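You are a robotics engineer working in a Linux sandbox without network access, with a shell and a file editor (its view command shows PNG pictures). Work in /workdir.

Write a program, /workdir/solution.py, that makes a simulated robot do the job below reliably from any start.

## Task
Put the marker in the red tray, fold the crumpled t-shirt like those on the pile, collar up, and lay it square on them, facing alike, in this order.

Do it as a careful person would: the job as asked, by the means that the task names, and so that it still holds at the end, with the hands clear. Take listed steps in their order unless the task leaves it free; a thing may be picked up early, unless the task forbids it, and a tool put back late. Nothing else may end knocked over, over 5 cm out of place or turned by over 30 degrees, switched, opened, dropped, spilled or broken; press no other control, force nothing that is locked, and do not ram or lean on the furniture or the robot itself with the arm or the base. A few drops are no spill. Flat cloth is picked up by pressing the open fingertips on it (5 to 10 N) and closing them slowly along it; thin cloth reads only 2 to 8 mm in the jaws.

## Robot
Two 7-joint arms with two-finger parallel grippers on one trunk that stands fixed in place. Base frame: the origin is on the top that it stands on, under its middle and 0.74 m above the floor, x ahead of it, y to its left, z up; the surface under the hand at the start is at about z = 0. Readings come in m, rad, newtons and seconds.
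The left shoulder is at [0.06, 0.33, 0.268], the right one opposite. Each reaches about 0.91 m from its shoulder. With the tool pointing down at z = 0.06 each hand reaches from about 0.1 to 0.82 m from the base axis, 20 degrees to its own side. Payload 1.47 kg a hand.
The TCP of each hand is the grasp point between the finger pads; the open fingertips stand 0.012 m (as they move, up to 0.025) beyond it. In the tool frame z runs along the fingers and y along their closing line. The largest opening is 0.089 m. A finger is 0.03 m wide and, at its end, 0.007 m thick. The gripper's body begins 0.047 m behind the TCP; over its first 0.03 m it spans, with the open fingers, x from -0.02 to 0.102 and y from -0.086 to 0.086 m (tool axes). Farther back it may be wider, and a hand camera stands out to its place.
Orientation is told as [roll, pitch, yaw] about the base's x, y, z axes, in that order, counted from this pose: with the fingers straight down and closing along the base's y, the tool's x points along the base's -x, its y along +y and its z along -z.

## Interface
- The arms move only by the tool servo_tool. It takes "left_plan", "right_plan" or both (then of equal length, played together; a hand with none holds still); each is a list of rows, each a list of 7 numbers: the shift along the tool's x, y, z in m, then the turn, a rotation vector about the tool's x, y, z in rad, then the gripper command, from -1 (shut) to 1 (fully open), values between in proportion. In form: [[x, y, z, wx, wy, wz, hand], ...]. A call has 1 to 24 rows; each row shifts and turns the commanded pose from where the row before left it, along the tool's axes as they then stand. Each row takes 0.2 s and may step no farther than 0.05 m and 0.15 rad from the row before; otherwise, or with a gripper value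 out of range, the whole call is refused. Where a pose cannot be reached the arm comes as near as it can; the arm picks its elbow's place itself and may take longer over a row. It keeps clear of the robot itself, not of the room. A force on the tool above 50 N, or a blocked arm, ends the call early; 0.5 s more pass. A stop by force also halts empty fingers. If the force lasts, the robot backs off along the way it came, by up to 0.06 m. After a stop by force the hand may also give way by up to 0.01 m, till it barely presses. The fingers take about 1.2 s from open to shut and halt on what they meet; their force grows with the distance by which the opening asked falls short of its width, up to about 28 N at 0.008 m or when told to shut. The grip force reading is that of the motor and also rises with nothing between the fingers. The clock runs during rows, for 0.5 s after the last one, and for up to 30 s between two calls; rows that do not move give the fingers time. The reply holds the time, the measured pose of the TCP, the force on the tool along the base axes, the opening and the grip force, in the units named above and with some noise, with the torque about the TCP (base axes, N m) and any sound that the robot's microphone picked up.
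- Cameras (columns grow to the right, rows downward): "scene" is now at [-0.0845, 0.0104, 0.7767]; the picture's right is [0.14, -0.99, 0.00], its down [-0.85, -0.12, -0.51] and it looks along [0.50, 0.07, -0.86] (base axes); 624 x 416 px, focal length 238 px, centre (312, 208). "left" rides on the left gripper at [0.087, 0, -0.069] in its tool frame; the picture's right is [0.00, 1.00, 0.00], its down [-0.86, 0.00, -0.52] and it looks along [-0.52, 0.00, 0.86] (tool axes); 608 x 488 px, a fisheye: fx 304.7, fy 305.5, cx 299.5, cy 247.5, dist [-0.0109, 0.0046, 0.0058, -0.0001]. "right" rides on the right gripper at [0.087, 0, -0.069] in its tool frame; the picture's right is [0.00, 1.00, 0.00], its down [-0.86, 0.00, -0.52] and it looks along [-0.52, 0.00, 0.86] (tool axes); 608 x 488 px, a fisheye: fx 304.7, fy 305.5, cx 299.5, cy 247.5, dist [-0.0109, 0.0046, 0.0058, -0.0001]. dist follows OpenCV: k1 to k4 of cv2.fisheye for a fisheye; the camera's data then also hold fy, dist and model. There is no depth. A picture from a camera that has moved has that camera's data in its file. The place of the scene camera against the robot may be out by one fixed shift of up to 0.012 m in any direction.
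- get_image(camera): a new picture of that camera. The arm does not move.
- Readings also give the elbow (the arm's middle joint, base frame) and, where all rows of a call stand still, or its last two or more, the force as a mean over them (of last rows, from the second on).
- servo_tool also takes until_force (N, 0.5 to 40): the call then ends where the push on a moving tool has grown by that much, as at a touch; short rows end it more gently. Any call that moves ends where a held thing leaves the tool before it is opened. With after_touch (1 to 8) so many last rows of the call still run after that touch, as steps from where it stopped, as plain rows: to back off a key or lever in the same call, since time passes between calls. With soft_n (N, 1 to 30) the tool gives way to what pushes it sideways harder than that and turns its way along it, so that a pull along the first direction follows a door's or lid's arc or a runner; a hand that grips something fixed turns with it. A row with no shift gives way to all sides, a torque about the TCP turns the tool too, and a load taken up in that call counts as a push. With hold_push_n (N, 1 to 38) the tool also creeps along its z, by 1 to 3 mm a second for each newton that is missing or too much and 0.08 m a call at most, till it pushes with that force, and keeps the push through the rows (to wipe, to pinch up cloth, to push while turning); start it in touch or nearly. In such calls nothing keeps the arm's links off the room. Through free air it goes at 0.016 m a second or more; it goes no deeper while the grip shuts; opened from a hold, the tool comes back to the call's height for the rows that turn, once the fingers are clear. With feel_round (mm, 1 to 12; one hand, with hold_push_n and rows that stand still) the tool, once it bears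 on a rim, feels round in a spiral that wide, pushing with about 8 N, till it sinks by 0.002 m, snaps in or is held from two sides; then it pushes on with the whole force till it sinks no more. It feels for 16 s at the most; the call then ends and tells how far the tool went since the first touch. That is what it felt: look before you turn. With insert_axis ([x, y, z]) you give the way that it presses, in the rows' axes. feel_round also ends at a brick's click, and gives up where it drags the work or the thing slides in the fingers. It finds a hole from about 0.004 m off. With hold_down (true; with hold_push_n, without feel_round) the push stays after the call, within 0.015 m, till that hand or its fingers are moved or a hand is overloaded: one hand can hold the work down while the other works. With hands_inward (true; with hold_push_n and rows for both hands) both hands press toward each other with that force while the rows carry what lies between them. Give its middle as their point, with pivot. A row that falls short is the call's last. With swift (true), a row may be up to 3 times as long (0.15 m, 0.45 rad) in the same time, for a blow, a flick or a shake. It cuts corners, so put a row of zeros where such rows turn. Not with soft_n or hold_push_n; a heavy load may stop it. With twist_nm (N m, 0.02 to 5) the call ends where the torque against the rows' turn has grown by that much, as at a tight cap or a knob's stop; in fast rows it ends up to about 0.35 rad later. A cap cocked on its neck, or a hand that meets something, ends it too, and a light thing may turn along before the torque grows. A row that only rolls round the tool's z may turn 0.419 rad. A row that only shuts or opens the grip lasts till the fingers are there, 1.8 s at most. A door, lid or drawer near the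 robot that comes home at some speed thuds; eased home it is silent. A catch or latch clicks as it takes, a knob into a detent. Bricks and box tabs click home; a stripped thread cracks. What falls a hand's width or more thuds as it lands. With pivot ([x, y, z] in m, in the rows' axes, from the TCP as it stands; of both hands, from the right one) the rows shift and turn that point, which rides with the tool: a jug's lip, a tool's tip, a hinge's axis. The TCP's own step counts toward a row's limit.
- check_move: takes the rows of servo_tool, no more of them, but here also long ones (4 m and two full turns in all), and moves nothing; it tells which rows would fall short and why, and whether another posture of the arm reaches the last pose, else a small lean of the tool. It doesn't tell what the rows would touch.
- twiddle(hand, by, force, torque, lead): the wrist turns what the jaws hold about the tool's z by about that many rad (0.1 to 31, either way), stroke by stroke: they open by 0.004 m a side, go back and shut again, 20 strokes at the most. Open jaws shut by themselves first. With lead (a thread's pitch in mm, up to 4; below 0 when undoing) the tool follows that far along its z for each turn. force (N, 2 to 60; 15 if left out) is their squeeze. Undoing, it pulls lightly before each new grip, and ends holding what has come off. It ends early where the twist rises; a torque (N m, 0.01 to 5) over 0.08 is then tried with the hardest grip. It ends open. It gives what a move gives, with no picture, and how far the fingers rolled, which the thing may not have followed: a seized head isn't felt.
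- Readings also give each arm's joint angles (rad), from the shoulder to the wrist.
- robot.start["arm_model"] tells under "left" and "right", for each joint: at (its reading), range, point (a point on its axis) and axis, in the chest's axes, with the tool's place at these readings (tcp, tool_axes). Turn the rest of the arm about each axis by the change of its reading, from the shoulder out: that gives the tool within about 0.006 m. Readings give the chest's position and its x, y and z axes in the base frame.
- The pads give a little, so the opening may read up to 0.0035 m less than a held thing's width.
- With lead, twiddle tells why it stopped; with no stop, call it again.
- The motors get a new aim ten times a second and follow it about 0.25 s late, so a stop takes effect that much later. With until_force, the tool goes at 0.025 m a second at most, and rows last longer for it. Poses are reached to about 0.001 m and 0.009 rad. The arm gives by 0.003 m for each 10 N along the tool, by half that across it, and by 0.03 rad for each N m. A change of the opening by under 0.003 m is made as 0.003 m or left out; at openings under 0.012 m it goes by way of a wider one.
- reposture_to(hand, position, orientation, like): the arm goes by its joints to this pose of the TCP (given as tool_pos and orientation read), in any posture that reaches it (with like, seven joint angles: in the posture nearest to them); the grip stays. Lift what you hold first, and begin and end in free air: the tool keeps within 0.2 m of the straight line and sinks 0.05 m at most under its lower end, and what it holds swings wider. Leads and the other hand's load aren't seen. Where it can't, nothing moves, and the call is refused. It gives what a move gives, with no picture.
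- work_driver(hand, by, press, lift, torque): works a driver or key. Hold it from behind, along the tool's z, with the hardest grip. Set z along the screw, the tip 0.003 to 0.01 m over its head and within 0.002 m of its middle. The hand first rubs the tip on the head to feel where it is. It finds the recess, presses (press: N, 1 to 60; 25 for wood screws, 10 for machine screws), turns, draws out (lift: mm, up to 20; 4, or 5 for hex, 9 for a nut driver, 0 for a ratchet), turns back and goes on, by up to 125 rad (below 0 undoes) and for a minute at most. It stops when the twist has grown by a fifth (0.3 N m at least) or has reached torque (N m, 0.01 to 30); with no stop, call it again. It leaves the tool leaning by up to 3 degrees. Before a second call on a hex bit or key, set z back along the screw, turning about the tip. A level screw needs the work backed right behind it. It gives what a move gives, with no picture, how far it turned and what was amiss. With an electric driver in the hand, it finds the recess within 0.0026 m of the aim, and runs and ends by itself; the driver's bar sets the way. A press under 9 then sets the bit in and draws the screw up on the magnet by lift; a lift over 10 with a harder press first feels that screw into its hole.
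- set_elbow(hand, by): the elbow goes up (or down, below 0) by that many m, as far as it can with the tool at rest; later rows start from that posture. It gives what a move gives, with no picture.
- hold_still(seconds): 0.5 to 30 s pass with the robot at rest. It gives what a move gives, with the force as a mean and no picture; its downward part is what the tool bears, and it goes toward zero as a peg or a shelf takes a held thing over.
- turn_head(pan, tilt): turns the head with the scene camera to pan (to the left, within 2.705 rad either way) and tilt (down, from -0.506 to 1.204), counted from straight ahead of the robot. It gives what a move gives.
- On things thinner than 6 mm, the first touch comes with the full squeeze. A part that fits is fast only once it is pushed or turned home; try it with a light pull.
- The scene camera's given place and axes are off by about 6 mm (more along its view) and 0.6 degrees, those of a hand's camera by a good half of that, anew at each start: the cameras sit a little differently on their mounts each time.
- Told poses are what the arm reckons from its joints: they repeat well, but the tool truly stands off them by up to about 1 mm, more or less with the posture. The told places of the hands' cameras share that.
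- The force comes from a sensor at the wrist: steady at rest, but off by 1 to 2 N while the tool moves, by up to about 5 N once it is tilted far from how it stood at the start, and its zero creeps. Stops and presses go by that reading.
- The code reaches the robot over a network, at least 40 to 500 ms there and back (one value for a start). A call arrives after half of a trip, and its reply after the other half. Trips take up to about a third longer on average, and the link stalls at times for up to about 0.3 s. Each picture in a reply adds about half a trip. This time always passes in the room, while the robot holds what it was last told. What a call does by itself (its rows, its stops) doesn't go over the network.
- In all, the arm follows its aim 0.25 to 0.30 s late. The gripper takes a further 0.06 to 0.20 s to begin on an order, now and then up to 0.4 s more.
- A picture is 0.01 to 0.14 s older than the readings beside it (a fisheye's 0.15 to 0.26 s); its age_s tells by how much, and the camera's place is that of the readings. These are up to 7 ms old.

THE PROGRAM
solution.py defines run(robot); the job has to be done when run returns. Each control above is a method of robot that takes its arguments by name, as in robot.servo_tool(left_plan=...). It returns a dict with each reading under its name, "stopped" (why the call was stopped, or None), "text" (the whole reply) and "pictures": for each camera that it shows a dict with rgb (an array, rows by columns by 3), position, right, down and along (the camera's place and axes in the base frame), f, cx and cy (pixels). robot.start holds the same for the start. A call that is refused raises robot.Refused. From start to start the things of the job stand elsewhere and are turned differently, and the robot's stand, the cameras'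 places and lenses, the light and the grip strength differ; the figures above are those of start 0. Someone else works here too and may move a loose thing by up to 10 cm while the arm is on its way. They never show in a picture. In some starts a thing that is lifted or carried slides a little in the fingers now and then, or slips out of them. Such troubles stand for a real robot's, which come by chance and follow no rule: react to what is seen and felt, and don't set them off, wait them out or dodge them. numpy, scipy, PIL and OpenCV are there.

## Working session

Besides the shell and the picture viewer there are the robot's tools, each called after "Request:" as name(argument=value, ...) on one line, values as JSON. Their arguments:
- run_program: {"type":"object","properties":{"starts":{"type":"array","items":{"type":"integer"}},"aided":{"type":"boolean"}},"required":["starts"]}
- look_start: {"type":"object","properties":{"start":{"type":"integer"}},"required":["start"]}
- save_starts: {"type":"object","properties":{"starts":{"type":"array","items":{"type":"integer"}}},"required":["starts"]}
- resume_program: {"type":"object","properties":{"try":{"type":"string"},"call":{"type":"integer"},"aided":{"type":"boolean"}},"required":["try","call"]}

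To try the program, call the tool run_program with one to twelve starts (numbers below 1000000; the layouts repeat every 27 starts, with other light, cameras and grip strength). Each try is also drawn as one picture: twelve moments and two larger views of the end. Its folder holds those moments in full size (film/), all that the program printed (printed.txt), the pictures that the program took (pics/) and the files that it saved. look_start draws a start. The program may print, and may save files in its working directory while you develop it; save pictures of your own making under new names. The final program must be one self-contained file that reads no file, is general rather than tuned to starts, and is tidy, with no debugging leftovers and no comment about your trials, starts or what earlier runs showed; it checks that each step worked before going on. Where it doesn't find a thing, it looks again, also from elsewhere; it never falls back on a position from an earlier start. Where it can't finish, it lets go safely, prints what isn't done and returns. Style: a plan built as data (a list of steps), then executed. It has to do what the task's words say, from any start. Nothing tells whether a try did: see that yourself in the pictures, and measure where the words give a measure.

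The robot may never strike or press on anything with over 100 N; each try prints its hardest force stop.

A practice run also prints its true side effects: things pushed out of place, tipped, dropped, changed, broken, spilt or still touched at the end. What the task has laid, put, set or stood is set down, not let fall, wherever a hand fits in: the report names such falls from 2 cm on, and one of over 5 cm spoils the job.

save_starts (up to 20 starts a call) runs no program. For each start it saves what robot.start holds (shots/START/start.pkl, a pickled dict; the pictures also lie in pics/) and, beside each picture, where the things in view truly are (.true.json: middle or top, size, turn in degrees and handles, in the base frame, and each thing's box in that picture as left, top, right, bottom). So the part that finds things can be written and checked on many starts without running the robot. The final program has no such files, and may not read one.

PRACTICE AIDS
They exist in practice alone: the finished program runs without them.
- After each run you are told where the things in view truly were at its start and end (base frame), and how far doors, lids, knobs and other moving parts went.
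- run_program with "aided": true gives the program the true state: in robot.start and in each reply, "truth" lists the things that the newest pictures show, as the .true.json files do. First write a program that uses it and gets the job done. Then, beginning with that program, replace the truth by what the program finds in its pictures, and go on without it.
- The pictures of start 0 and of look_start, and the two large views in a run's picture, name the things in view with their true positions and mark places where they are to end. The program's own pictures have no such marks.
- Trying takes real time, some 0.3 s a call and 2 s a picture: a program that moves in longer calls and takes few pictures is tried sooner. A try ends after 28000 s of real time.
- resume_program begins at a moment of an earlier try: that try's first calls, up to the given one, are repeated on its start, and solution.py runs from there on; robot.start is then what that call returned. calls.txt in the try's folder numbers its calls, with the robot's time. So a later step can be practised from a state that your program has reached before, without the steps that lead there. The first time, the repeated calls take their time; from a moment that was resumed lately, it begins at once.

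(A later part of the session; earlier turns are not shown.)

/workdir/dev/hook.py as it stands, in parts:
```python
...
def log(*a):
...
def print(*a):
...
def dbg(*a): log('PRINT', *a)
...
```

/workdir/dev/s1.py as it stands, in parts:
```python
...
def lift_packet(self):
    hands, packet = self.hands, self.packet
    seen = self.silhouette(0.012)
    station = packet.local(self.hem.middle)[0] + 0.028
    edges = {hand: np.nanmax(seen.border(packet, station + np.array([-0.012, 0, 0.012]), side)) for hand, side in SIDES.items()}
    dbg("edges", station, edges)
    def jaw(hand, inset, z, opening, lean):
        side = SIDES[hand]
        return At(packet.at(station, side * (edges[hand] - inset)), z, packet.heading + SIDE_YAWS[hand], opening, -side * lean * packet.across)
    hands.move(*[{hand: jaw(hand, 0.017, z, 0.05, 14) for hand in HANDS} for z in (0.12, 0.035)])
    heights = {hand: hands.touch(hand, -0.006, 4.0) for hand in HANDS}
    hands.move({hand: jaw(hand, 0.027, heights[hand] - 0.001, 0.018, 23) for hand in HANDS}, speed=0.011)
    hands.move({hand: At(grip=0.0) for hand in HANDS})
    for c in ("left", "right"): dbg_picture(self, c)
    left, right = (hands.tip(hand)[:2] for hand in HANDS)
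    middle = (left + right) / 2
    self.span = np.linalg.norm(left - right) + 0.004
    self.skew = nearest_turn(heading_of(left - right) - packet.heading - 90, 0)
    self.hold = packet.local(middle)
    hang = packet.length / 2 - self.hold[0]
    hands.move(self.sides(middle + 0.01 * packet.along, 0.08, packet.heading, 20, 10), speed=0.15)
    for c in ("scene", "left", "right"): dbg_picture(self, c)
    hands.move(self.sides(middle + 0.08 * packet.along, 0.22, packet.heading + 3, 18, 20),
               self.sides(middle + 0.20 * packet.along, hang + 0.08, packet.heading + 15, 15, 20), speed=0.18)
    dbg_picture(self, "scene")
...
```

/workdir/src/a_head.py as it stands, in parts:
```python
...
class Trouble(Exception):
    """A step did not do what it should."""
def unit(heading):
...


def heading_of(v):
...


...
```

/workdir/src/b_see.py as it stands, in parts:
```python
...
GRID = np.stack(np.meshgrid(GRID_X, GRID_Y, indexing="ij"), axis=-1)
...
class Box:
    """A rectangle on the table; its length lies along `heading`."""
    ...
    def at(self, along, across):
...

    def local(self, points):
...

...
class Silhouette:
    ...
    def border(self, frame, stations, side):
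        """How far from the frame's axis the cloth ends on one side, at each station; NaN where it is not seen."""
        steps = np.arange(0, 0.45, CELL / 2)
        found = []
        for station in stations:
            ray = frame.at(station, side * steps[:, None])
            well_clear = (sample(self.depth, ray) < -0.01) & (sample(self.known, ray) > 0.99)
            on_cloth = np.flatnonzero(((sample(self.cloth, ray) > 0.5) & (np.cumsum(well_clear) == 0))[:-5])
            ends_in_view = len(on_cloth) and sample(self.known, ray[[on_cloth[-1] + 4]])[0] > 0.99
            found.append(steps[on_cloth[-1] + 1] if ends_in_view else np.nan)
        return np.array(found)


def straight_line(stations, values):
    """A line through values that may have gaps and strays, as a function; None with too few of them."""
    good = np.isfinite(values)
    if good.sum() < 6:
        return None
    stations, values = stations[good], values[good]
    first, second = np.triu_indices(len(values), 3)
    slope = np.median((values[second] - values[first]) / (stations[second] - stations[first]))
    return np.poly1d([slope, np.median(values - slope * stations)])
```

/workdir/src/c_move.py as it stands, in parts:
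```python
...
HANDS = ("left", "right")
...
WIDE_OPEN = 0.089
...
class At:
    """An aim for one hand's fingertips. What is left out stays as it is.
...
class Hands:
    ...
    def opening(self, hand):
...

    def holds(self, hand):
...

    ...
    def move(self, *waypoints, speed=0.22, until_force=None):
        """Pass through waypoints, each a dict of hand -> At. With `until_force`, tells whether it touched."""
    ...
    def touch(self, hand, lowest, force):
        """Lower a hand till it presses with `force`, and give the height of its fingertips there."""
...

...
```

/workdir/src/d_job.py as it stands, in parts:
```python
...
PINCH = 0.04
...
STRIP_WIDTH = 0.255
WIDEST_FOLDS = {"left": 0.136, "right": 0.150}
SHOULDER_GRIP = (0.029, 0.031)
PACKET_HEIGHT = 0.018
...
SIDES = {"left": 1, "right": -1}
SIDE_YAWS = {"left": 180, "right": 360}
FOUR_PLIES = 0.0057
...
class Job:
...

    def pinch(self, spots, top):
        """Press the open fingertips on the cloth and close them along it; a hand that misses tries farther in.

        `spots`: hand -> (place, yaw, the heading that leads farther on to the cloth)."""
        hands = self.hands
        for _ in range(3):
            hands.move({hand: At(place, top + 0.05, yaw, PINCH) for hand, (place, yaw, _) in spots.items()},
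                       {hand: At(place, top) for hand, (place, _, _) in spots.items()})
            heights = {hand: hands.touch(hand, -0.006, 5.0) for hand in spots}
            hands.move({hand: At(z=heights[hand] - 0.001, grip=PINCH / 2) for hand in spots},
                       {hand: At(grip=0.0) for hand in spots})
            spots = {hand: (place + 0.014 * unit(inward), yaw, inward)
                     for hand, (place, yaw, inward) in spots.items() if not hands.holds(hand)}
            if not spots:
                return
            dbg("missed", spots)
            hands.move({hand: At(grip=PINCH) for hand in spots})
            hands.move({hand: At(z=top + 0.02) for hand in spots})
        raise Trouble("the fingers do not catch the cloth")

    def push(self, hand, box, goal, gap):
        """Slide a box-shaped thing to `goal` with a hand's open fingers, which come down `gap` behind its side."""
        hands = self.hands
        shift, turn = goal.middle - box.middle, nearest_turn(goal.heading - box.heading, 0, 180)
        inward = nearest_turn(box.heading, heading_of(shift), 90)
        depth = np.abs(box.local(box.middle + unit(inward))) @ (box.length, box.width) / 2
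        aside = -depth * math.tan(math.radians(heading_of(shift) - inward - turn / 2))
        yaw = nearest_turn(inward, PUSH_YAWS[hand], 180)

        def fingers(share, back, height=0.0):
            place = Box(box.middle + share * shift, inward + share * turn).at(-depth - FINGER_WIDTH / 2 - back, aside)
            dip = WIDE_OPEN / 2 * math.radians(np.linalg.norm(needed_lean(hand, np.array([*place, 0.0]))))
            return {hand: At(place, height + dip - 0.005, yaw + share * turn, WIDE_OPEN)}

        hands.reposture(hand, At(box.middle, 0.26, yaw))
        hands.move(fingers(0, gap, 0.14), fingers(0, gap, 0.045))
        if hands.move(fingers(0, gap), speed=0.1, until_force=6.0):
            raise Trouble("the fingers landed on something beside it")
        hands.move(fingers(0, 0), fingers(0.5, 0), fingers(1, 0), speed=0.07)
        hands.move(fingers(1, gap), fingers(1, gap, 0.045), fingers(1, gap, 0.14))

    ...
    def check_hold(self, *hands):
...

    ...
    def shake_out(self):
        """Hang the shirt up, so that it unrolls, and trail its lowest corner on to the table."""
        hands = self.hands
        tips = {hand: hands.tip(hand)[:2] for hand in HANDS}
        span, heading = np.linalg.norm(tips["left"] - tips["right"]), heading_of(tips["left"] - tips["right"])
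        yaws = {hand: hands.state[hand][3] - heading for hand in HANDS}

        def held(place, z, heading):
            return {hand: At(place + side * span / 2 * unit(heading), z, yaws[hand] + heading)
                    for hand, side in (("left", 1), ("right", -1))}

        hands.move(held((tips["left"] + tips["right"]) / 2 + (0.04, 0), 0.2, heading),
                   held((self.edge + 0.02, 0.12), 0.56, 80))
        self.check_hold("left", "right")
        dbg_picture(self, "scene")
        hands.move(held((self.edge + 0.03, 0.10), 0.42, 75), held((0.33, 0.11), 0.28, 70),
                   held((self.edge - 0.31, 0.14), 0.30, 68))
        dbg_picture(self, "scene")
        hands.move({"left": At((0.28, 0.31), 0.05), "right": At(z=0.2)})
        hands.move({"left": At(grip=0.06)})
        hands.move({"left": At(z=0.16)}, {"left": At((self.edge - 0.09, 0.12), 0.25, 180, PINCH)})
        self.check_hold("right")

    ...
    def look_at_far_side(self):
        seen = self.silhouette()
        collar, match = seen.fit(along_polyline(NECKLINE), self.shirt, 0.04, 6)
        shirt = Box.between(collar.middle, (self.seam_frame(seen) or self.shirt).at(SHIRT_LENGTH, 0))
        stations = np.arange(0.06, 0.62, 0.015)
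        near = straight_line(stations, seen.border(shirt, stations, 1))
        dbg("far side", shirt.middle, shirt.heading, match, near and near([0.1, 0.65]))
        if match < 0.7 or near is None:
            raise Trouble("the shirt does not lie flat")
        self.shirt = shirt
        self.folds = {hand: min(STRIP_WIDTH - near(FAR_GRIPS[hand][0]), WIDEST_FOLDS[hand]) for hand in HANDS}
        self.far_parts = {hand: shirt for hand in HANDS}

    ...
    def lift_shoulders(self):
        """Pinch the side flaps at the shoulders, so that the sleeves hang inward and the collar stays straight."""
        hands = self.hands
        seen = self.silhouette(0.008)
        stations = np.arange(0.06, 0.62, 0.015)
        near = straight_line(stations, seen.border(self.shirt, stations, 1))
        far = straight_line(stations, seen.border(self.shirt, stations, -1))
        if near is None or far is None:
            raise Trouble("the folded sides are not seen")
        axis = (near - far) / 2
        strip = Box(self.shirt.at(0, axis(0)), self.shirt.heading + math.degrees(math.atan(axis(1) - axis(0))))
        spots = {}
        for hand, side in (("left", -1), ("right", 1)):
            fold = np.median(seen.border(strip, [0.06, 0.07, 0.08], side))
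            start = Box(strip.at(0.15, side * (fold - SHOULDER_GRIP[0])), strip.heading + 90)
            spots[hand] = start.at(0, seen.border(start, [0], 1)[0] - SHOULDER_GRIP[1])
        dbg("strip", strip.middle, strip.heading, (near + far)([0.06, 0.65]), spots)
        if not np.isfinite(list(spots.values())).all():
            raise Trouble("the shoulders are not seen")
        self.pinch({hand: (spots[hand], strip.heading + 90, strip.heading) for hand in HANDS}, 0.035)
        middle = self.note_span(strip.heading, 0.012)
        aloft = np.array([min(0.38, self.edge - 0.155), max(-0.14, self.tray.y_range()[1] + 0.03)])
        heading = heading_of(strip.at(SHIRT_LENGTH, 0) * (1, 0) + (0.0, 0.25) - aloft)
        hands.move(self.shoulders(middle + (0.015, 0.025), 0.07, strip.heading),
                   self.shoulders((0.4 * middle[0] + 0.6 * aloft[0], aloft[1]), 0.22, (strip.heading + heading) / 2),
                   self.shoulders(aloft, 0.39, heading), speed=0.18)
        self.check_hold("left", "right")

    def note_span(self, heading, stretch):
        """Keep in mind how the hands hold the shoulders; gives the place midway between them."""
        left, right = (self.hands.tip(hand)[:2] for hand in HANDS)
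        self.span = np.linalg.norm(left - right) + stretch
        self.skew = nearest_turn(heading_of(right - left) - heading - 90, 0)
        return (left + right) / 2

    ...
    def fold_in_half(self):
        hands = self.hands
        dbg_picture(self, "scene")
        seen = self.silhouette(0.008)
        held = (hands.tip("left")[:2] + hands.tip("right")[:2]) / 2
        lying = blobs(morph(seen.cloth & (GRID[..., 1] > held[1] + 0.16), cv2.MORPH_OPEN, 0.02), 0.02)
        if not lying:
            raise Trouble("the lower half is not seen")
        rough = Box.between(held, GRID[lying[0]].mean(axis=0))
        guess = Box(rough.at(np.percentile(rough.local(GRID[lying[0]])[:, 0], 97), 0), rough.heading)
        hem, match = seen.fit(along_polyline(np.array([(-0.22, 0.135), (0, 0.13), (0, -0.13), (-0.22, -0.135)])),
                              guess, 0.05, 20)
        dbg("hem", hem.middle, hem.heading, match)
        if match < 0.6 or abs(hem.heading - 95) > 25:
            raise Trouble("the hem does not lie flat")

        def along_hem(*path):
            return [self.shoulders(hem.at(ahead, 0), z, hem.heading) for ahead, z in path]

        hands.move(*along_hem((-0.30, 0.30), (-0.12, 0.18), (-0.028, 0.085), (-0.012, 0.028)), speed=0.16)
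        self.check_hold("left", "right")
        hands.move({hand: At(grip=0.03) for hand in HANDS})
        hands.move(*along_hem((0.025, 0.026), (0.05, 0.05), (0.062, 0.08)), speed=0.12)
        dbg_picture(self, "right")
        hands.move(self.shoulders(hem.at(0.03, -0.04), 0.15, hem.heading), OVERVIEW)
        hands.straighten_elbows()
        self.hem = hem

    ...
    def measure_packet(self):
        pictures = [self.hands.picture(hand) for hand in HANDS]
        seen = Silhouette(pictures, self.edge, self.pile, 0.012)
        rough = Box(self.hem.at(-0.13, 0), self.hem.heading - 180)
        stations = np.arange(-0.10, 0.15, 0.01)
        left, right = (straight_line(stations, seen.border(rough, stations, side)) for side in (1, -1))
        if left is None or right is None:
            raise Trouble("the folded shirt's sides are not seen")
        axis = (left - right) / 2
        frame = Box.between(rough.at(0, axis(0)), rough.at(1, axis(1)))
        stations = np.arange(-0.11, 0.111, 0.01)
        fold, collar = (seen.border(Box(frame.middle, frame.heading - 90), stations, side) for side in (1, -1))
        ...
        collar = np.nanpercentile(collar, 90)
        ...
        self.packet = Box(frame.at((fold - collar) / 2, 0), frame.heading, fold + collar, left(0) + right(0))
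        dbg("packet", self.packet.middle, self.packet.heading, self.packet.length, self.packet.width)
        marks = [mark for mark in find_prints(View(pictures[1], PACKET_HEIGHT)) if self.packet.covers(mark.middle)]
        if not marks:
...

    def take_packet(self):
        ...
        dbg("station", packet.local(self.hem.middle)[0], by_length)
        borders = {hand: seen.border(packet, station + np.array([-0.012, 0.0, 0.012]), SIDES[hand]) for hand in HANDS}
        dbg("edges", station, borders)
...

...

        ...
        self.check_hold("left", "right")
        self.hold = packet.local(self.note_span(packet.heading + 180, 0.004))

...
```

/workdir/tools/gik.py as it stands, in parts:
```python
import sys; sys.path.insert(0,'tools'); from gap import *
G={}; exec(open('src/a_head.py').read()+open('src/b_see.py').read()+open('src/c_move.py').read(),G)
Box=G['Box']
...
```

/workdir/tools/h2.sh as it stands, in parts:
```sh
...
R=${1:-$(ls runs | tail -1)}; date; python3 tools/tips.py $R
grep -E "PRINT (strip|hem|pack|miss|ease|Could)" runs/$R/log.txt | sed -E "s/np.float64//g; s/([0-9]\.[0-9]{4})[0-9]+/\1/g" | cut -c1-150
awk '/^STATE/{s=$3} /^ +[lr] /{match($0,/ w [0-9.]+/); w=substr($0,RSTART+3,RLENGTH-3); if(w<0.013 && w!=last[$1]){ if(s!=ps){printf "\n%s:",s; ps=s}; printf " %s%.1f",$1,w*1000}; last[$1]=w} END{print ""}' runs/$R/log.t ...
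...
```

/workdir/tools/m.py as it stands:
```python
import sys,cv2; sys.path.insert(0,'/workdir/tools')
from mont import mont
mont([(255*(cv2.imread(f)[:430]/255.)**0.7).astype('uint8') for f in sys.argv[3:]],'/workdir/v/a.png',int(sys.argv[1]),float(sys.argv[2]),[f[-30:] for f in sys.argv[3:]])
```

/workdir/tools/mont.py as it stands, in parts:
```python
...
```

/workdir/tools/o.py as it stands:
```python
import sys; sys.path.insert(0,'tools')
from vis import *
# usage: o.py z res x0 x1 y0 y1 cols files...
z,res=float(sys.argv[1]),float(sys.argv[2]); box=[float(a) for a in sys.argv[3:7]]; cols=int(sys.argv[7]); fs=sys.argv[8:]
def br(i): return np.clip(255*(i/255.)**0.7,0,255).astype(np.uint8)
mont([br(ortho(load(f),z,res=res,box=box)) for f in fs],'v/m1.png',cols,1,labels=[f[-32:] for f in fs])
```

View /workdir/v/m1.png

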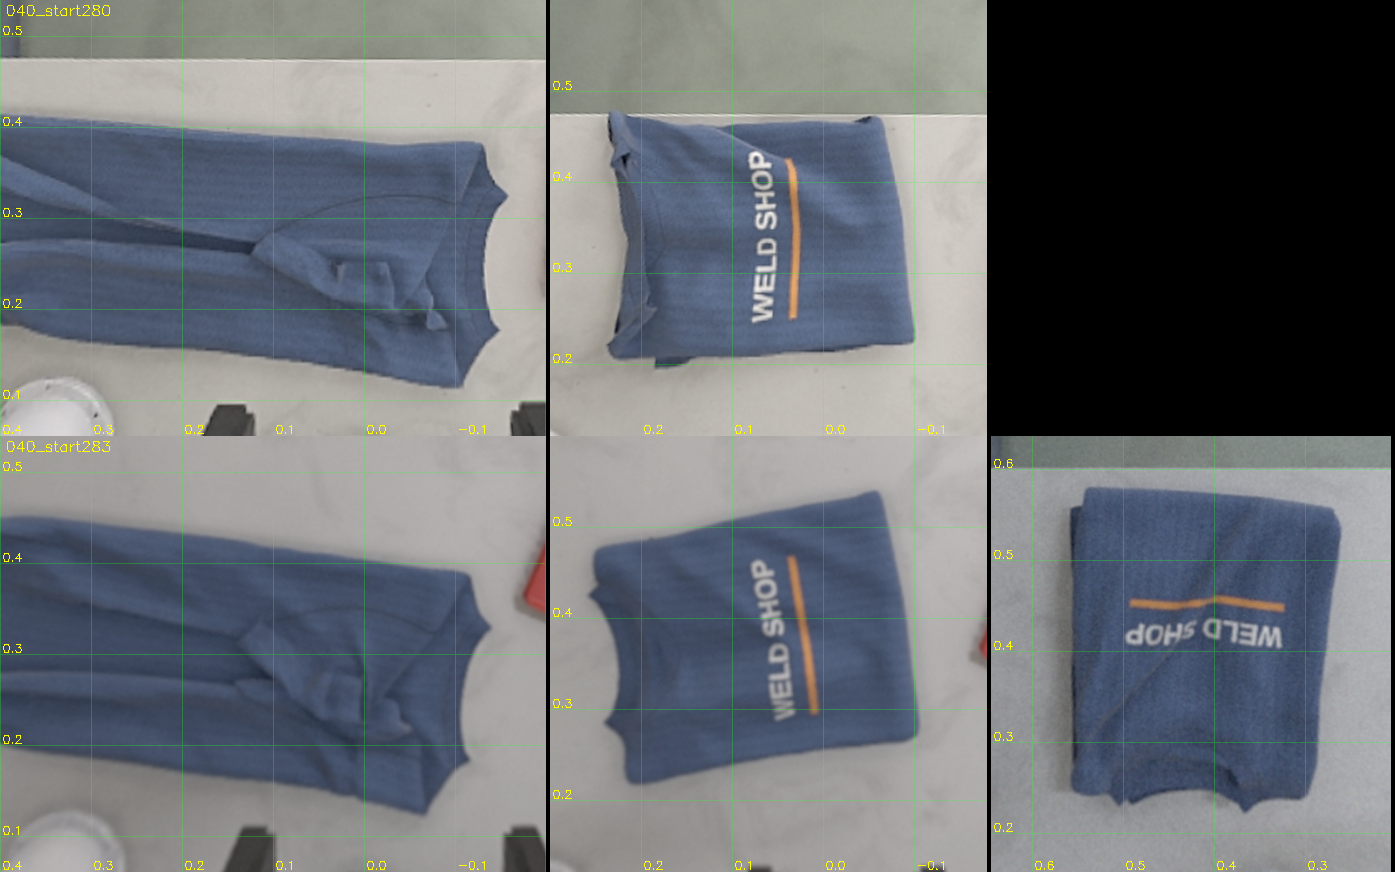

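```bash
cd /workdir && R=040_start280; grep -E "PRINT (near side|seam|short|hauled|ease)" runs/$R/log.txt | sed -E "s/np.float64//g; s/([0-9]\.[0-9]{3})[0-9]+/\1/g" | cut -c7-170; awk '/^STATE [0-9]+ lift_sh/{p=1} /^STATE [0-9]+ measure/{p=0} p' runs/$R/log.txt | grep -vE "^STATE" | sed -E 's/ q .*//; s/ +/ /g' | cut -c1-100 | sed -n 12,30p; ls runs/$R/*.png | sed 's/.*\///' | tail -16| tr '\n' ' '; python3 tools/o.py 0.008 0.0013 0.05 0.52 -0.22 0.66 2 runs/$R/c06[45]_left.png runs/$R/c07[45]_left.png runs/$R/c08[345]_left.png runs/$R/c09[12]_left.png
```

```text
near side [ 0.238 -0.151] 85.920 1.0
ease 0.551
ease -0.252
short {'left': (0.074), 'right': (0.149)}
ease 1.428
ease 0.014
seam [0.17  0.172 0.173 0.175 0.174 0.175 0.175 0.174 0.174 0.175]
hauled {'left': 0.05, 'right': (0.132)} {'left': array([0.448, 0.481]), 'right': array([ 0.450, -0.082])}
ease 0.090
ease 0.090
 l [0.3541, -0.108, 0.03] [-0.0, -0.0, 175.0] F [-0.6, 0.5, 4.3] w 0.0065
 r [0.1478, -0.0882, 0.0295] [-0.0, 0.0, 175.0] F [0.0, 0.9, 4.6] w 0.0065
[90] servo_tool rows=13 t=176.5 real=1336 
 l [0.4233, -0.135, 0.4139] [6.0, 5.0, -178.0] F [-0.2, -0.9, -0.7] w 0.0061
 r [0.2129, -0.1353, 0.4132] [17.0, -13.0, 179.0] F [0.2, -0.1, -0.1] w 0.0055
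[91] pic c091_scene 0.036
[92] pic c092_left 0.187
[93] pic c093_right 0.178
PRINT hem [0.338 0.1991] 90.91582060138099 0.8305084745762712
[94] servo_tool rows=18 t=181.2 real=1400 
 l [0.4473, 0.1883, 0.0533] [0.0, -0.0, -179.0] F [-0.4, 0.0, 0.4] w 0.0061
 r [0.2293, 0.1851, 0.0513] [0.0, -0.0, -179.0] F [0.5, -0.1, 1.4] w 0.0055
[95] servo_tool rows=1 t=182.4 real=1414 
 l [0.4472, 0.1887, 0.0532] [0.0, -0.0, -179.0] F [0.0, 0.3, 0.2] w 0.03
 r [0.229, 0.1846, 0.0518] [0.0, -0.0, -179.0] F [0.2, 0.1, 0.7] w 0.0296
[96] servo_tool rows=6 t=184.2 real=1433 
 l [0.4456, 0.2632, 0.1047] [0.0, 0.0, -179.0] F [-0.1, 0.1, 0.1] w 0.03
 r [0.2277, 0.2591, 0.1025] [0.0, -0.0, -179.0] F [0.0, -0.3, 0.0] w 0.0296
[97] pic c097_right 0.174
c061_right.png c065_left.png c066_right.png c075_left.png c076_right.png c084_left.png c085_right.png c091_scene.png c092_left.png c093_right.png c097_right.png c099_left.png c100_right.png c104_right.png c111_right.png film.png 
```

View /workdir/v/m1.png

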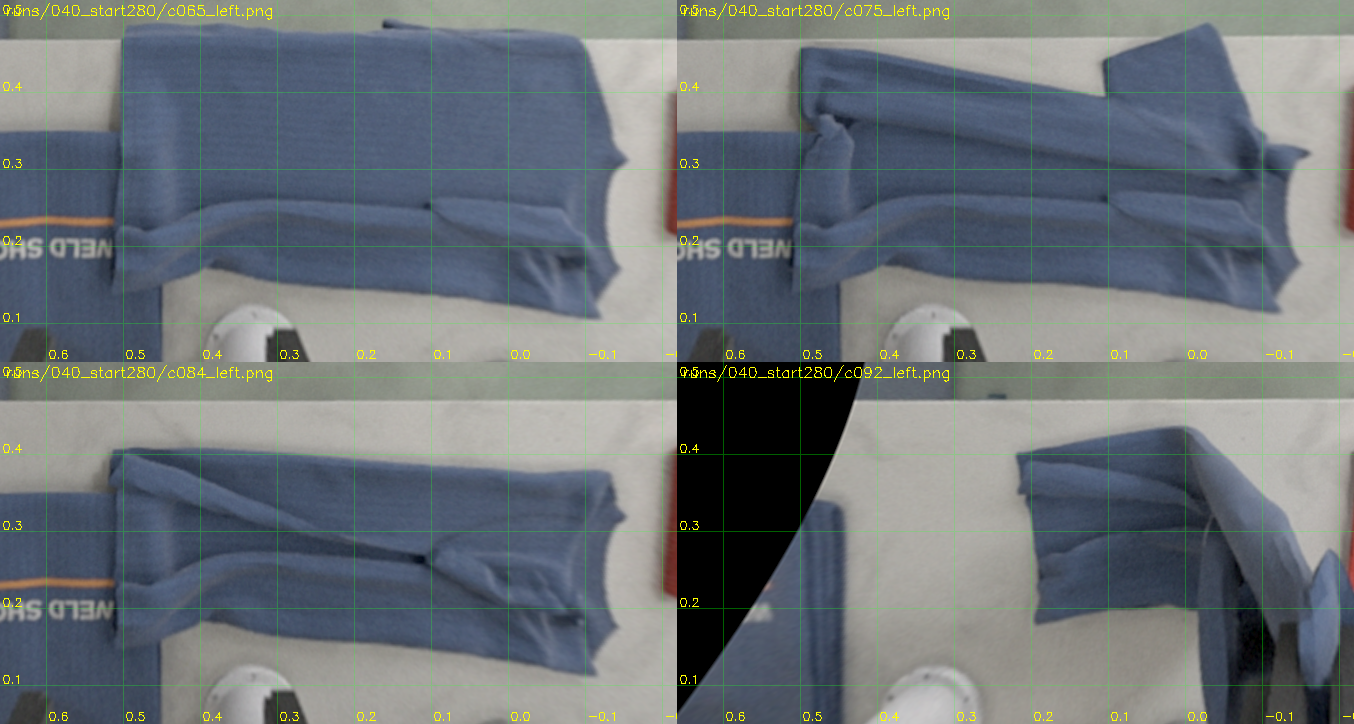

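```bash
cd /workdir && cat > /tmp/t.py <<'E'
import glob,re,numpy as np
for f in sorted(glob.glob('runs/0[12]*/log.txt')):
    t=open(f).read()
    if 'TRUTH' not in t or 'PRINT near side' not in t: continue
    e=re.findall(r"'edge': ([\d.]+)",t)
    out=[]
    for key in ('PRINT near side','PRINT far side','PRINT strip'):
        if key not in t: continue
        i=t.index(key); tr=re.findall(r'TRUTH ([^\n]*)',t[:i])
        if not tr: continue
        c=np.array(eval(tr[-1])['own_corners']); m=re.match(key+r' \[ *([-\d.]+) +([-\d.]+) *\] ([\d.]+)([^\n]*)',t[i:])
        if not m: continue
        x=float(m.group(1))+0.675*np.cos(np.radians(float(m.group(3))))
        out.append('%s true %.3f (w %.3f) est %.3f %s'%(key[6:10],c[:2,0].mean(),abs(c[0,0]-c[1,0]),x,re.sub(r'(\.\d{3})\d+',r'\1',m.group(4))[:22]))
    print(f[5:18],e[-1][:5],' | '.join(out))
E
python3 /tmp/t.py; for R in 031_start247 031_start250 039_start271 039_start275 040_start280 040_start283 027_start224; do echo $R $(grep -E "PRINT (near side|far side)" runs/$R/log.txt | sed -E "s/np.float64//g; s/([0-9]\.[0-9]{3})[0-9]+/\1/g" | cut -c7-170); done
```

```text
010_start14/l 0.573 near true 0.376 (w 0.290) est 0.310  1.0 | far  true 0.363 (w 0.305) est 0.294  0.975 [0.149 0.101] [ | stri true 0.302 (w 0.161) est 0.334  [0.281 0.252] {'left'
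010_start6/lo 0.620 near true 0.439 (w 0.316) est 1.183  0.0 | far  true 0.513 (w 0.163) est 0.378  1.0 [0.049 0.038 ] [0
014_start14/l 0.571 near true 0.390 (w 0.327) est 0.325  1.0 | far  true 0.381 (w 0.283) est 0.303  0.934 [0.131 0.080] [ | stri true 0.355 (w 0.203) est 0.363  [0.277 0.271] {'left'
014_start4/lo 0.476 near true 0.342 (w 0.238) est 0.442  0.0
016_start14/l 0.573 near true 0.399 (w 0.349) est 0.326  0.976
016_start4/lo 0.477 near true 0.357 (w 0.258) est 0.406  1.0
017_start14/l 0.572 near true 0.385 (w 0.364) est 0.330  1.0 | far  true 0.415 (w 0.306) est 0.335  1.0 [0.135 0.133] | stri true 0.350 (w 0.155) est 0.348  [0.270 0.280] {'left'
017_start4/lo 0.477 near true 0.341 (w 0.273) est 0.278  1.0 | far  true 0.344 (w 0.264) est 0.292  1.0 [0.136 0.131]
018_start14/l 0.573 near true 0.386 (w 0.365) est 0.301  1.0 | far  true 0.405 (w 0.327) est 0.334  0.984 [0.116 0.122] | stri true 0.348 (w 0.194) est 0.345  [0.286 0.251 ] {'left
018_start4/lo 0.476 near true 0.342 (w 0.276) est 0.269  1.0 | far  true 0.341 (w 0.275) est 0.251  1.0 [0.124 0.078]
019_start14/l 0.572 near true 0.342 (w 0.274) est 0.290  1.0 | far  true 0.356 (w 0.244) est 0.265  1.0 [0.130 0.100]
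019_start4/lo 0.476 near true 0.348 (w 0.285) est 0.290  1.0 | far  true 0.364 (w 0.251) est 0.290  1.0 [0.142 0.101 ] | stri true 0.347 (w 0.120) est 0.354  [0.267 0.250] {'left'
020_start14/l 0.572 near true 0.375 (w 0.342) est 0.301  1.0 | far  true 0.396 (w 0.300) est 0.311  1.0 [0.141 0.127] | stri true 0.323 (w 0.134) est 0.323  [0.275 0.257] {'left'
020_start6/lo 0.620 near true 0.378 (w 0.351) est 0.307  1.0 | far  true 0.407 (w 0.292) est 0.333  1.0   | stri true 0.318 (w 0.095) est 0.336  [0.272 0.279] {'left'
024_start34/l 0.618 near true 0.382 (w 0.356) est 0.308  1.0 | far  true 0.416 (w 0.288) est 0.334  1.0 [0.139 0.143] | stri true 0.320 (w 0.089) est 0.335  [0.267 0.279] {'left'
024_start47/l 0.473 near true 0.347 (w 0.284) est 0.286  1.0 | far  true 0.366 (w 0.244) est 0.286  1.0 [0.136 0.120] | stri true 0.315 (w 0.112) est 0.318  [0.248 0.280] {'left'
025_start31/l 0.471 near true 0.347 (w 0.281) est 0.286  1.0 | far  true 0.362 (w 0.249) est 0.286  1.0 [0.145 0.108] | stri true 0.327 (w 0.163) est 0.314  [0.270 0.237 ] {'left
025_start42/l 0.572 near true 0.374 (w 0.340) est 0.302  1.0 | far  true 0.399 (w 0.290) est 0.310  1.0 [0.138 0.136] | stri true 0.310 (w 0.092) est 0.324  [0.274 0.279] {'left'
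031_start247 near side [ 0.260 -0.154] 87.861 1.0 far side [ 0.262 -0.156] 87.992 1.0 [0.131 0.111]
031_start250 near side [ 0.247 -0.120] 84.056 1.0 far side [ 0.263 -0.121] 83.970 1.0 [0.136 0.141]
039_start271 near side [ 0.260 -0.153] 86.541 1.0 far side [ 0.253 -0.153] 85.875 1.0 [0.125 0.113]
039_start275 near side [ 0.230 -0.163] 85.201 1.0 far side [ 0.245 -0.159] 86.469 1.0 [0.126 0.115 ]
040_start280 near side [ 0.238 -0.151] 85.920 1.0 far side [ 0.247 -0.149] 86.701 1.0 [0.132 0.107]
040_start283 near side [ 0.236 -0.127] 83.283 1.0 far side [ 0.240 -0.126] 82.372 1.0 [0.124 0.132 ]
027_start224 near side [ 0.247 -0.173] 84.125 1.0 far side [ 0.243 -0.163] 81.603 1.0
```

```bash
cd /workdir && R=040_start283; awk '/^STATE [0-9]+ take_packet/{p=1} /^STATE [0-9]+ check_stack/{p=0} p' runs/$R/log.txt | grep -vE "^STATE" | sed -E 's/ q .*//; s/ +/ /g' | cut -c1-130 | grep -E "PRINT|^ [lr]" | sed -n '1,3p;11,26p'; grep "PRINT pile" runs/$R/log.txt; python3 tools/m.py 2 1 $(ls runs/$R/*scene.png | tail -2) $(ls runs/038_start224/*scene.png | tail -1) $(ls runs/031_start250/*scene.png | tail -1)
```

```text
PRINT station -0.11625978553090234 -0.11759999999999993
PRINT edges -0.08625978553090234 {'left': array([0.129, 0.131, 0.13 ]), 'right': array([0.132, 0.133, 0.133])}
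 l [0.4183, 0.4302, 0.4447] [-0.0, 4.0, 180.0] F [0.2, 0.0, -0.6] w 0.0496
 l [0.4712, 0.1879, 0.0288] [23.0, 0.0, 100.0] F [-0.7, -0.5, 4.9] w 0.0064
 r [0.2478, 0.1474, 0.0305] [23.0, 0.0, -80.0] F [1.9, 1.2, 5.7] w 0.0076
 l [0.4947, 0.0154, 0.3659] [8.0, -6.0, 115.0] F [-1.0, -0.6, -1.7] w 0.006
 r [0.3012, -0.0784, 0.3662] [-6.0, 12.0, -65.0] F [2.0, 0.9, -1.0] w 0.0076
 l [0.5965, 0.535, 0.3512] [11.0, 1.0, -180.0] F [0.0, -0.9, -1.4] w 0.0056
 r [0.5907, 0.2978, 0.342] [50.0, -16.0, -8.0] F [0.4, 1.6, 0.0] w 0.0072
 l [0.4471, 0.5369, 0.2039] [15.0, -14.0, 178.0] F [-0.1, -1.4, -1.1] w 0.0056
 r [0.4445, 0.3055, 0.2025] [26.0, 8.0, 2.0] F [0.8, 1.8, 0.4] w 0.0072
 l [0.3087, 0.5401, 0.0783] [22.0, 0.0, -180.0] F [0.9, -1.2, 0.1] w 0.0056
 r [0.3106, 0.3068, 0.0787] [23.0, 0.0, -0.0] F [1.6, 1.2, 1.7] w 0.0072
 l [0.3094, 0.5403, 0.0785] [23.0, 1.0, -180.0] F [0.2, 0.2, -0.8] w 0.05
 r [0.3101, 0.3064, 0.0774] [23.0, 0.0, -0.0] F [0.7, 0.1, 0.9] w 0.0496
 l [0.3678, 0.5113, 0.3199] [6.0, 1.0, -180.0] F [-0.4, 0.2, -0.7] w 0.05
 r [0.3605, 0.1716, 0.3192] [3.0, 5.0, -67.0] F [0.5, 0.7, 0.7] w 0.0496
 l [0.3984, 0.4386, 0.4453] [-0.0, 2.0, 180.0] F [-0.1, -0.1, -0.8] w 0.05
 r [0.3782, -0.0301, 0.4446] [0.0, 3.0, 180.0] F [0.3, 0.2, 0.5] w 0.0496
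PRINT pile [0.328 0.638] 0.0 0.3440000000000003 0.27600000000000025
PRINT pile [0.3964 0.425 ] 0.0 0.3448000000000032 0.27800000000000025
PRINT pile [0.4013 0.4118] -0.8814010620117188 0.3490117488603396 0.29661105210537203
PRINT pile [0.3335 0.6289] -0.8814010620117188 0.3492310790251486 0.2944574613098662
```

View /workdir/v/a.png

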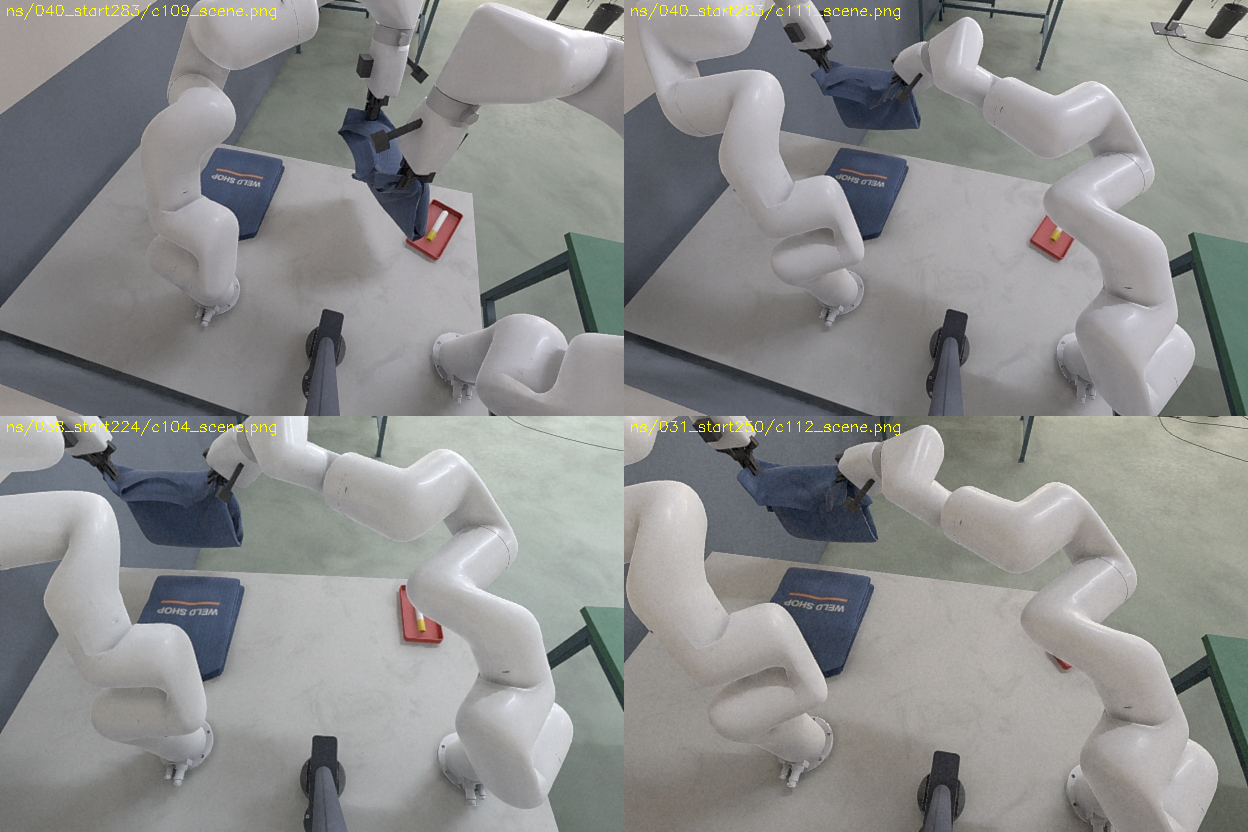

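```bash
cd /workdir && python3 - <<'E'
b=open('src/b_see.py').read()
a='''        return np.array(found)

'''
assert b.count(a)==1
b=b.replace(a,'''        return np.array(found)

    def band(self, frame, stations, width=None):
        """The frame moved on to the middle line of a band of cloth, with the band's width there; None if its
        sides are not seen. With `width`, one side is enough."""
        left, right = (straight_line(stations, self.border(frame, stations, side)) for side in (1, -1))
        if width and (left is None) != (right is None):
            left, right = (width - right, right) if left is None else (left, width - left)
        if left is None or right is None:
            return None
        axis = (left - right) / 2
        heading = frame.heading + math.degrees(math.atan(axis(1) - axis(0)))
        return Box(frame.at(0, axis(0)), heading, width=left(0) + right(0))

    def end(self, frame, offsets, way):
        """How far the cloth reaches along a frame (way 1) or against it (-1), at each offset from its axis."""
        return self.border(Box(frame.middle, frame.heading - 90), -np.asarray(offsets), way)

''')
open('src/b_see.py','w').write(b)
s=open('src/d_job.py').read()
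def rep(a,b):
    global s
    assert s.count(a)==1,(s.count(a),a); s=s.replace(a,b)
def between(a,b,new):
    global s
    i=s.index(a); j=s.index(b,i); s=s[:i]+new+s[j:]
between('    def pinch(self','    def push(self','''    def pinch(self, spots, top, opening=PINCH, thickest=WIDE_OPEN):
        """Press the open fingertips on the cloth and close them along it. A hand that misses, or that catches
        too much, tries farther in. `spots`: hand -> (place, yaw, the heading that leads farther on to the cloth)."""
        hands = self.hands
        for limit in (thickest, WIDE_OPEN, WIDE_OPEN):
            hands.move({hand: At(place, top + 0.05, yaw, opening) for hand, (place, yaw, _) in spots.items()},
                       {hand: At(place, top) for hand, (place, _, _) in spots.items()})
            heights = {hand: hands.touch(hand, -0.006, 5.0) for hand in spots}
            hands.move({hand: At(z=heights[hand] - 0.001, grip=opening / 2) for hand in spots},
                       {hand: At(grip=0.0) for hand in spots})
            spots = {hand: (place + 0.012 * unit(inward), yaw, inward) for hand, (place, yaw, inward) in spots.items()
                     if not hands.holds(hand) or hands.opening(hand) > limit}
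            if not spots:
                return
            dbg("missed", spots)
            hands.move({hand: At(grip=opening) for hand in spots})
            hands.move({hand: At(z=top + 0.02) for hand in spots})
        raise Trouble("the fingers do not catch the cloth")

''')
between('''        stations = np.arange(0.06, 0.62, 0.015)
        near = straight_line(stations, seen.border(self.shirt, stations, 1))
        far =''','        aloft = np.array','''        strip = seen.band(self.shirt, np.arange(0.06, 0.62, 0.015))
        if strip is None:
            raise Trouble("the folded sides are not seen")
        spots = {}
        for hand, side in SIDES.items():
            fold = np.median(seen.border(strip, [0.06, 0.07, 0.08], -side))
            corner = 0.15 - seen.end(Box(strip.at(0.15, 0), strip.heading), [-side * (fold - 0.012)], -1)[0]
            spots[hand] = strip.at(corner + SHOULDER_GRIP[0], -side * (fold - SHOULDER_GRIP[1]))
        dbg("strip", strip.middle, strip.heading, strip.width, spots)
        if not np.isfinite(list(spots.values())).all():
            raise Trouble("the shoulders are not seen")
        self.pinch({hand: (spots[hand], strip.heading + 90, strip.heading) for hand in HANDS}, 0.035, 0.03, FOUR_PLIES)
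        middle = self.note_span(strip.heading)
        self.span = SHOULDER_SPAN
''')
rep('SHOULDER_GRIP = (0.029, 0.031)','SHOULDER_GRIP = (0.034, 0.031)\nSHOULDER_SPAN = 0.205')
rep('def note_span(self, heading, stretch):','def note_span(self, heading):')
rep('np.linalg.norm(left - right) + stretch','np.linalg.norm(left - right) + 0.004')
rep('self.note_span(packet.heading + 180, 0.004)','self.note_span(packet.heading + 180)')
between('        guess = Box(rough.at(np.percentile','        def along_hem','''        reach = np.percentile(rough.local(GRID[lying[0]])[:, 0], 97)
        lower = seen.band(Box(rough.at(reach - 0.05, 0), rough.heading), np.arange(-0.07, 0.02, 0.008))
        if lower is None or abs(lower.width - STRIP_WIDTH) > 0.06:
            raise Trouble("the lower half does not lie flat")
        axis = Box(lower.middle, heading_of(lower.middle - held))
        ends = seen.end(axis, np.arange(-0.09, 0.091, 0.01), 1)
        if not np.isfinite(ends).any():
            raise Trouble("the hem is not seen")
        hem = Box(axis.at(np.nanmedian(ends), 0), axis.heading, width=lower.width)
        dbg("hem", hem.middle, hem.heading, hem.width, lower.heading)

''')
between('''        rough = Box(self.hem.at(-0.13, 0)''','''        dbg("packet"''','''        frame = seen.band(Box(self.hem.at(-0.13, 0), self.hem.heading - 180), np.arange(-0.10, 0.15, 0.01),
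                          self.pile.width)
        if frame is None:
            raise Trouble("the folded shirt's sides are not seen")
        fold, collar = (seen.end(frame, np.arange(-0.11, 0.111, 0.01), way) for way in (1, -1))
        dbg("ends", np.round(collar, 3), np.round(fold, 3), frame.local(self.hem.middle))
        if not np.isfinite(collar).any():
            raise Trouble("the folded shirt's collar is not seen")
        collar = np.nanpercentile(collar, 90)
        fold = np.nanmedian(fold) if np.isfinite(fold).any() else self.pile.length - collar
        self.packet = Box(frame.at((fold - collar) / 2, 0), frame.heading, fold + collar, frame.width)
''')
between('        borders = {hand: seen.border(packet','''        self.check_hold("left", "right")
        self.hold''','''        borders = {}
        for hand, side in SIDES.items():
            found = seen.border(packet, station + np.array([-0.012, 0.0, 0.012]), side)
            borders[hand] = np.nanmax(found) if np.isfinite(found).any() else packet.width / 2
        narrower = np.clip((sum(borders.values()) - self.hem.width) / 2 - 0.005, 0.0, 0.02)
        dbg("edges", station, borders, narrower)

        def jaws(hand, inset, z, opening, lean):
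            place = packet.at(station, SIDES[hand] * (borders[hand] - inset))
            return At(place, z, packet.heading + SIDE_YAWS[hand], opening, -SIDES[hand] * lean * packet.across)

        lacking = HANDS
        for deeper, above in ((narrower, 0.12), (narrower + 0.012, 0.05)):
            hands.move({hand: At(grip=0.05) for hand in lacking})
            hands.move(*[{hand: jaws(hand, 0.017 + deeper / 2, z, 0.05 + deeper, 14) for hand in lacking}
                         for z in (above, 0.035)])
            heights = {hand: hands.touch(hand, -0.006, 4.0) for hand in lacking}
            hands.move({hand: jaws(hand, 0.027 + deeper, heights[hand] - 0.001, 0.018, 23) for hand in lacking},
                       speed=0.011)
            hands.move({hand: At(grip=0.0) for hand in lacking})
            lacking = [hand for hand in lacking if hands.opening(hand) < FOUR_PLIES]
            if not lacking:
                break
''')
open('src/d_job.py','w').write(s)
E
cat tools/build.py; cat dev/dbg*.py 2>/dev/null | head -70; ls dev
```

```text
# usage: build.py [final | try call[:statecall] [step] ...] [extra.py]  -> solution.py
import sys,re,glob
src=''.join(open(f).read() for f in sorted(glob.glob('src/*.py')))
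a=sys.argv[1:]; extra=[x for x in a if x.endswith('.py')]; a=[x for x in a if not x.endswith('.py')]
if a==['final']:
    out=re.sub(r'(?m)^ *dbg.*\n','',src); out=re.sub(r'\n{4,}','\n\n\n',out)
else:
    tail='\nSTATE=None\nFIRST_CALL=0\nFIRST_STEP="get_ready"\nRESUMES=[]\n'
    while a:
        run,call=a[:2]; a=a[2:]; call,_,sc=call.partition(':'); sc=sc or call
        L=open('runs/%s/log.txt'%run).readlines()
        _,n,name,st=[l for l in L if l.startswith('STATE %s '%sc)][-1].split(' ',3)
        if a and not a[0][0].isdigit(): name=a.pop(0)
        t=re.search(r' t=([0-9.]+)',[l for l in L if l.startswith('[%s] '%call)][0]).group(1)
        tail+='STATE=%s\nFIRST_CALL=%s\nFIRST_STEP="%s"\nRESUMES.append((%s,STATE,FIRST_CALL,FIRST_STEP))\n'%(st.strip(),call,name,t)
    out=src+open('dev/hook.py').read()+tail+''.join(open(e).read() for e in extra)
open('solution.py','w').write(out)
compile(out,'s','exec')
c_move_v6.txt
d_job_v1.txt
d_job_v2.txt
d_job_v3.txt
d_job_v4.txt
d_job_v5.txt
d_job_v6.txt
d_job_v7.txt
d_job_v8.txt
d_job_v9.txt
e1.py
e2.py
e3.py
e4.py
g1.py
g2.py
g3.py
hook.py
lib.py
marker_only.py
s1.py
upto.py
v1.py
x1.py
x2.py
x3.py
x4.py
x5.py
```

```bash
cd /workdir; wc -l src/*.py; cat src/a_head.py
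```

```text
   30 src/a_head.py
  358 src/b_see.py
  172 src/c_move.py
  763 src/d_job.py
 1323 total
"""Put the marker in the tray, fold the t-shirt and lay it on the pile.

Everything is in the robot's base frame; lengths are in metres, headings in degrees.
"""
import math
from collections import namedtuple

import cv2
import numpy as np
from scipy import ndimage, optimize
from scipy.spatial.transform import Rotation


class Trouble(Exception):
    """A step did not do what it should."""


def unit(heading):
    return np.array([math.cos(math.radians(heading)), math.sin(math.radians(heading))])


def heading_of(v):
    return math.degrees(math.atan2(v[1], v[0]))


def nearest_turn(angle, to, period=360.0):
    """The angle, give or take whole periods, that is nearest to `to`."""
    return to + (angle - to + period / 2) % period - period / 2
```

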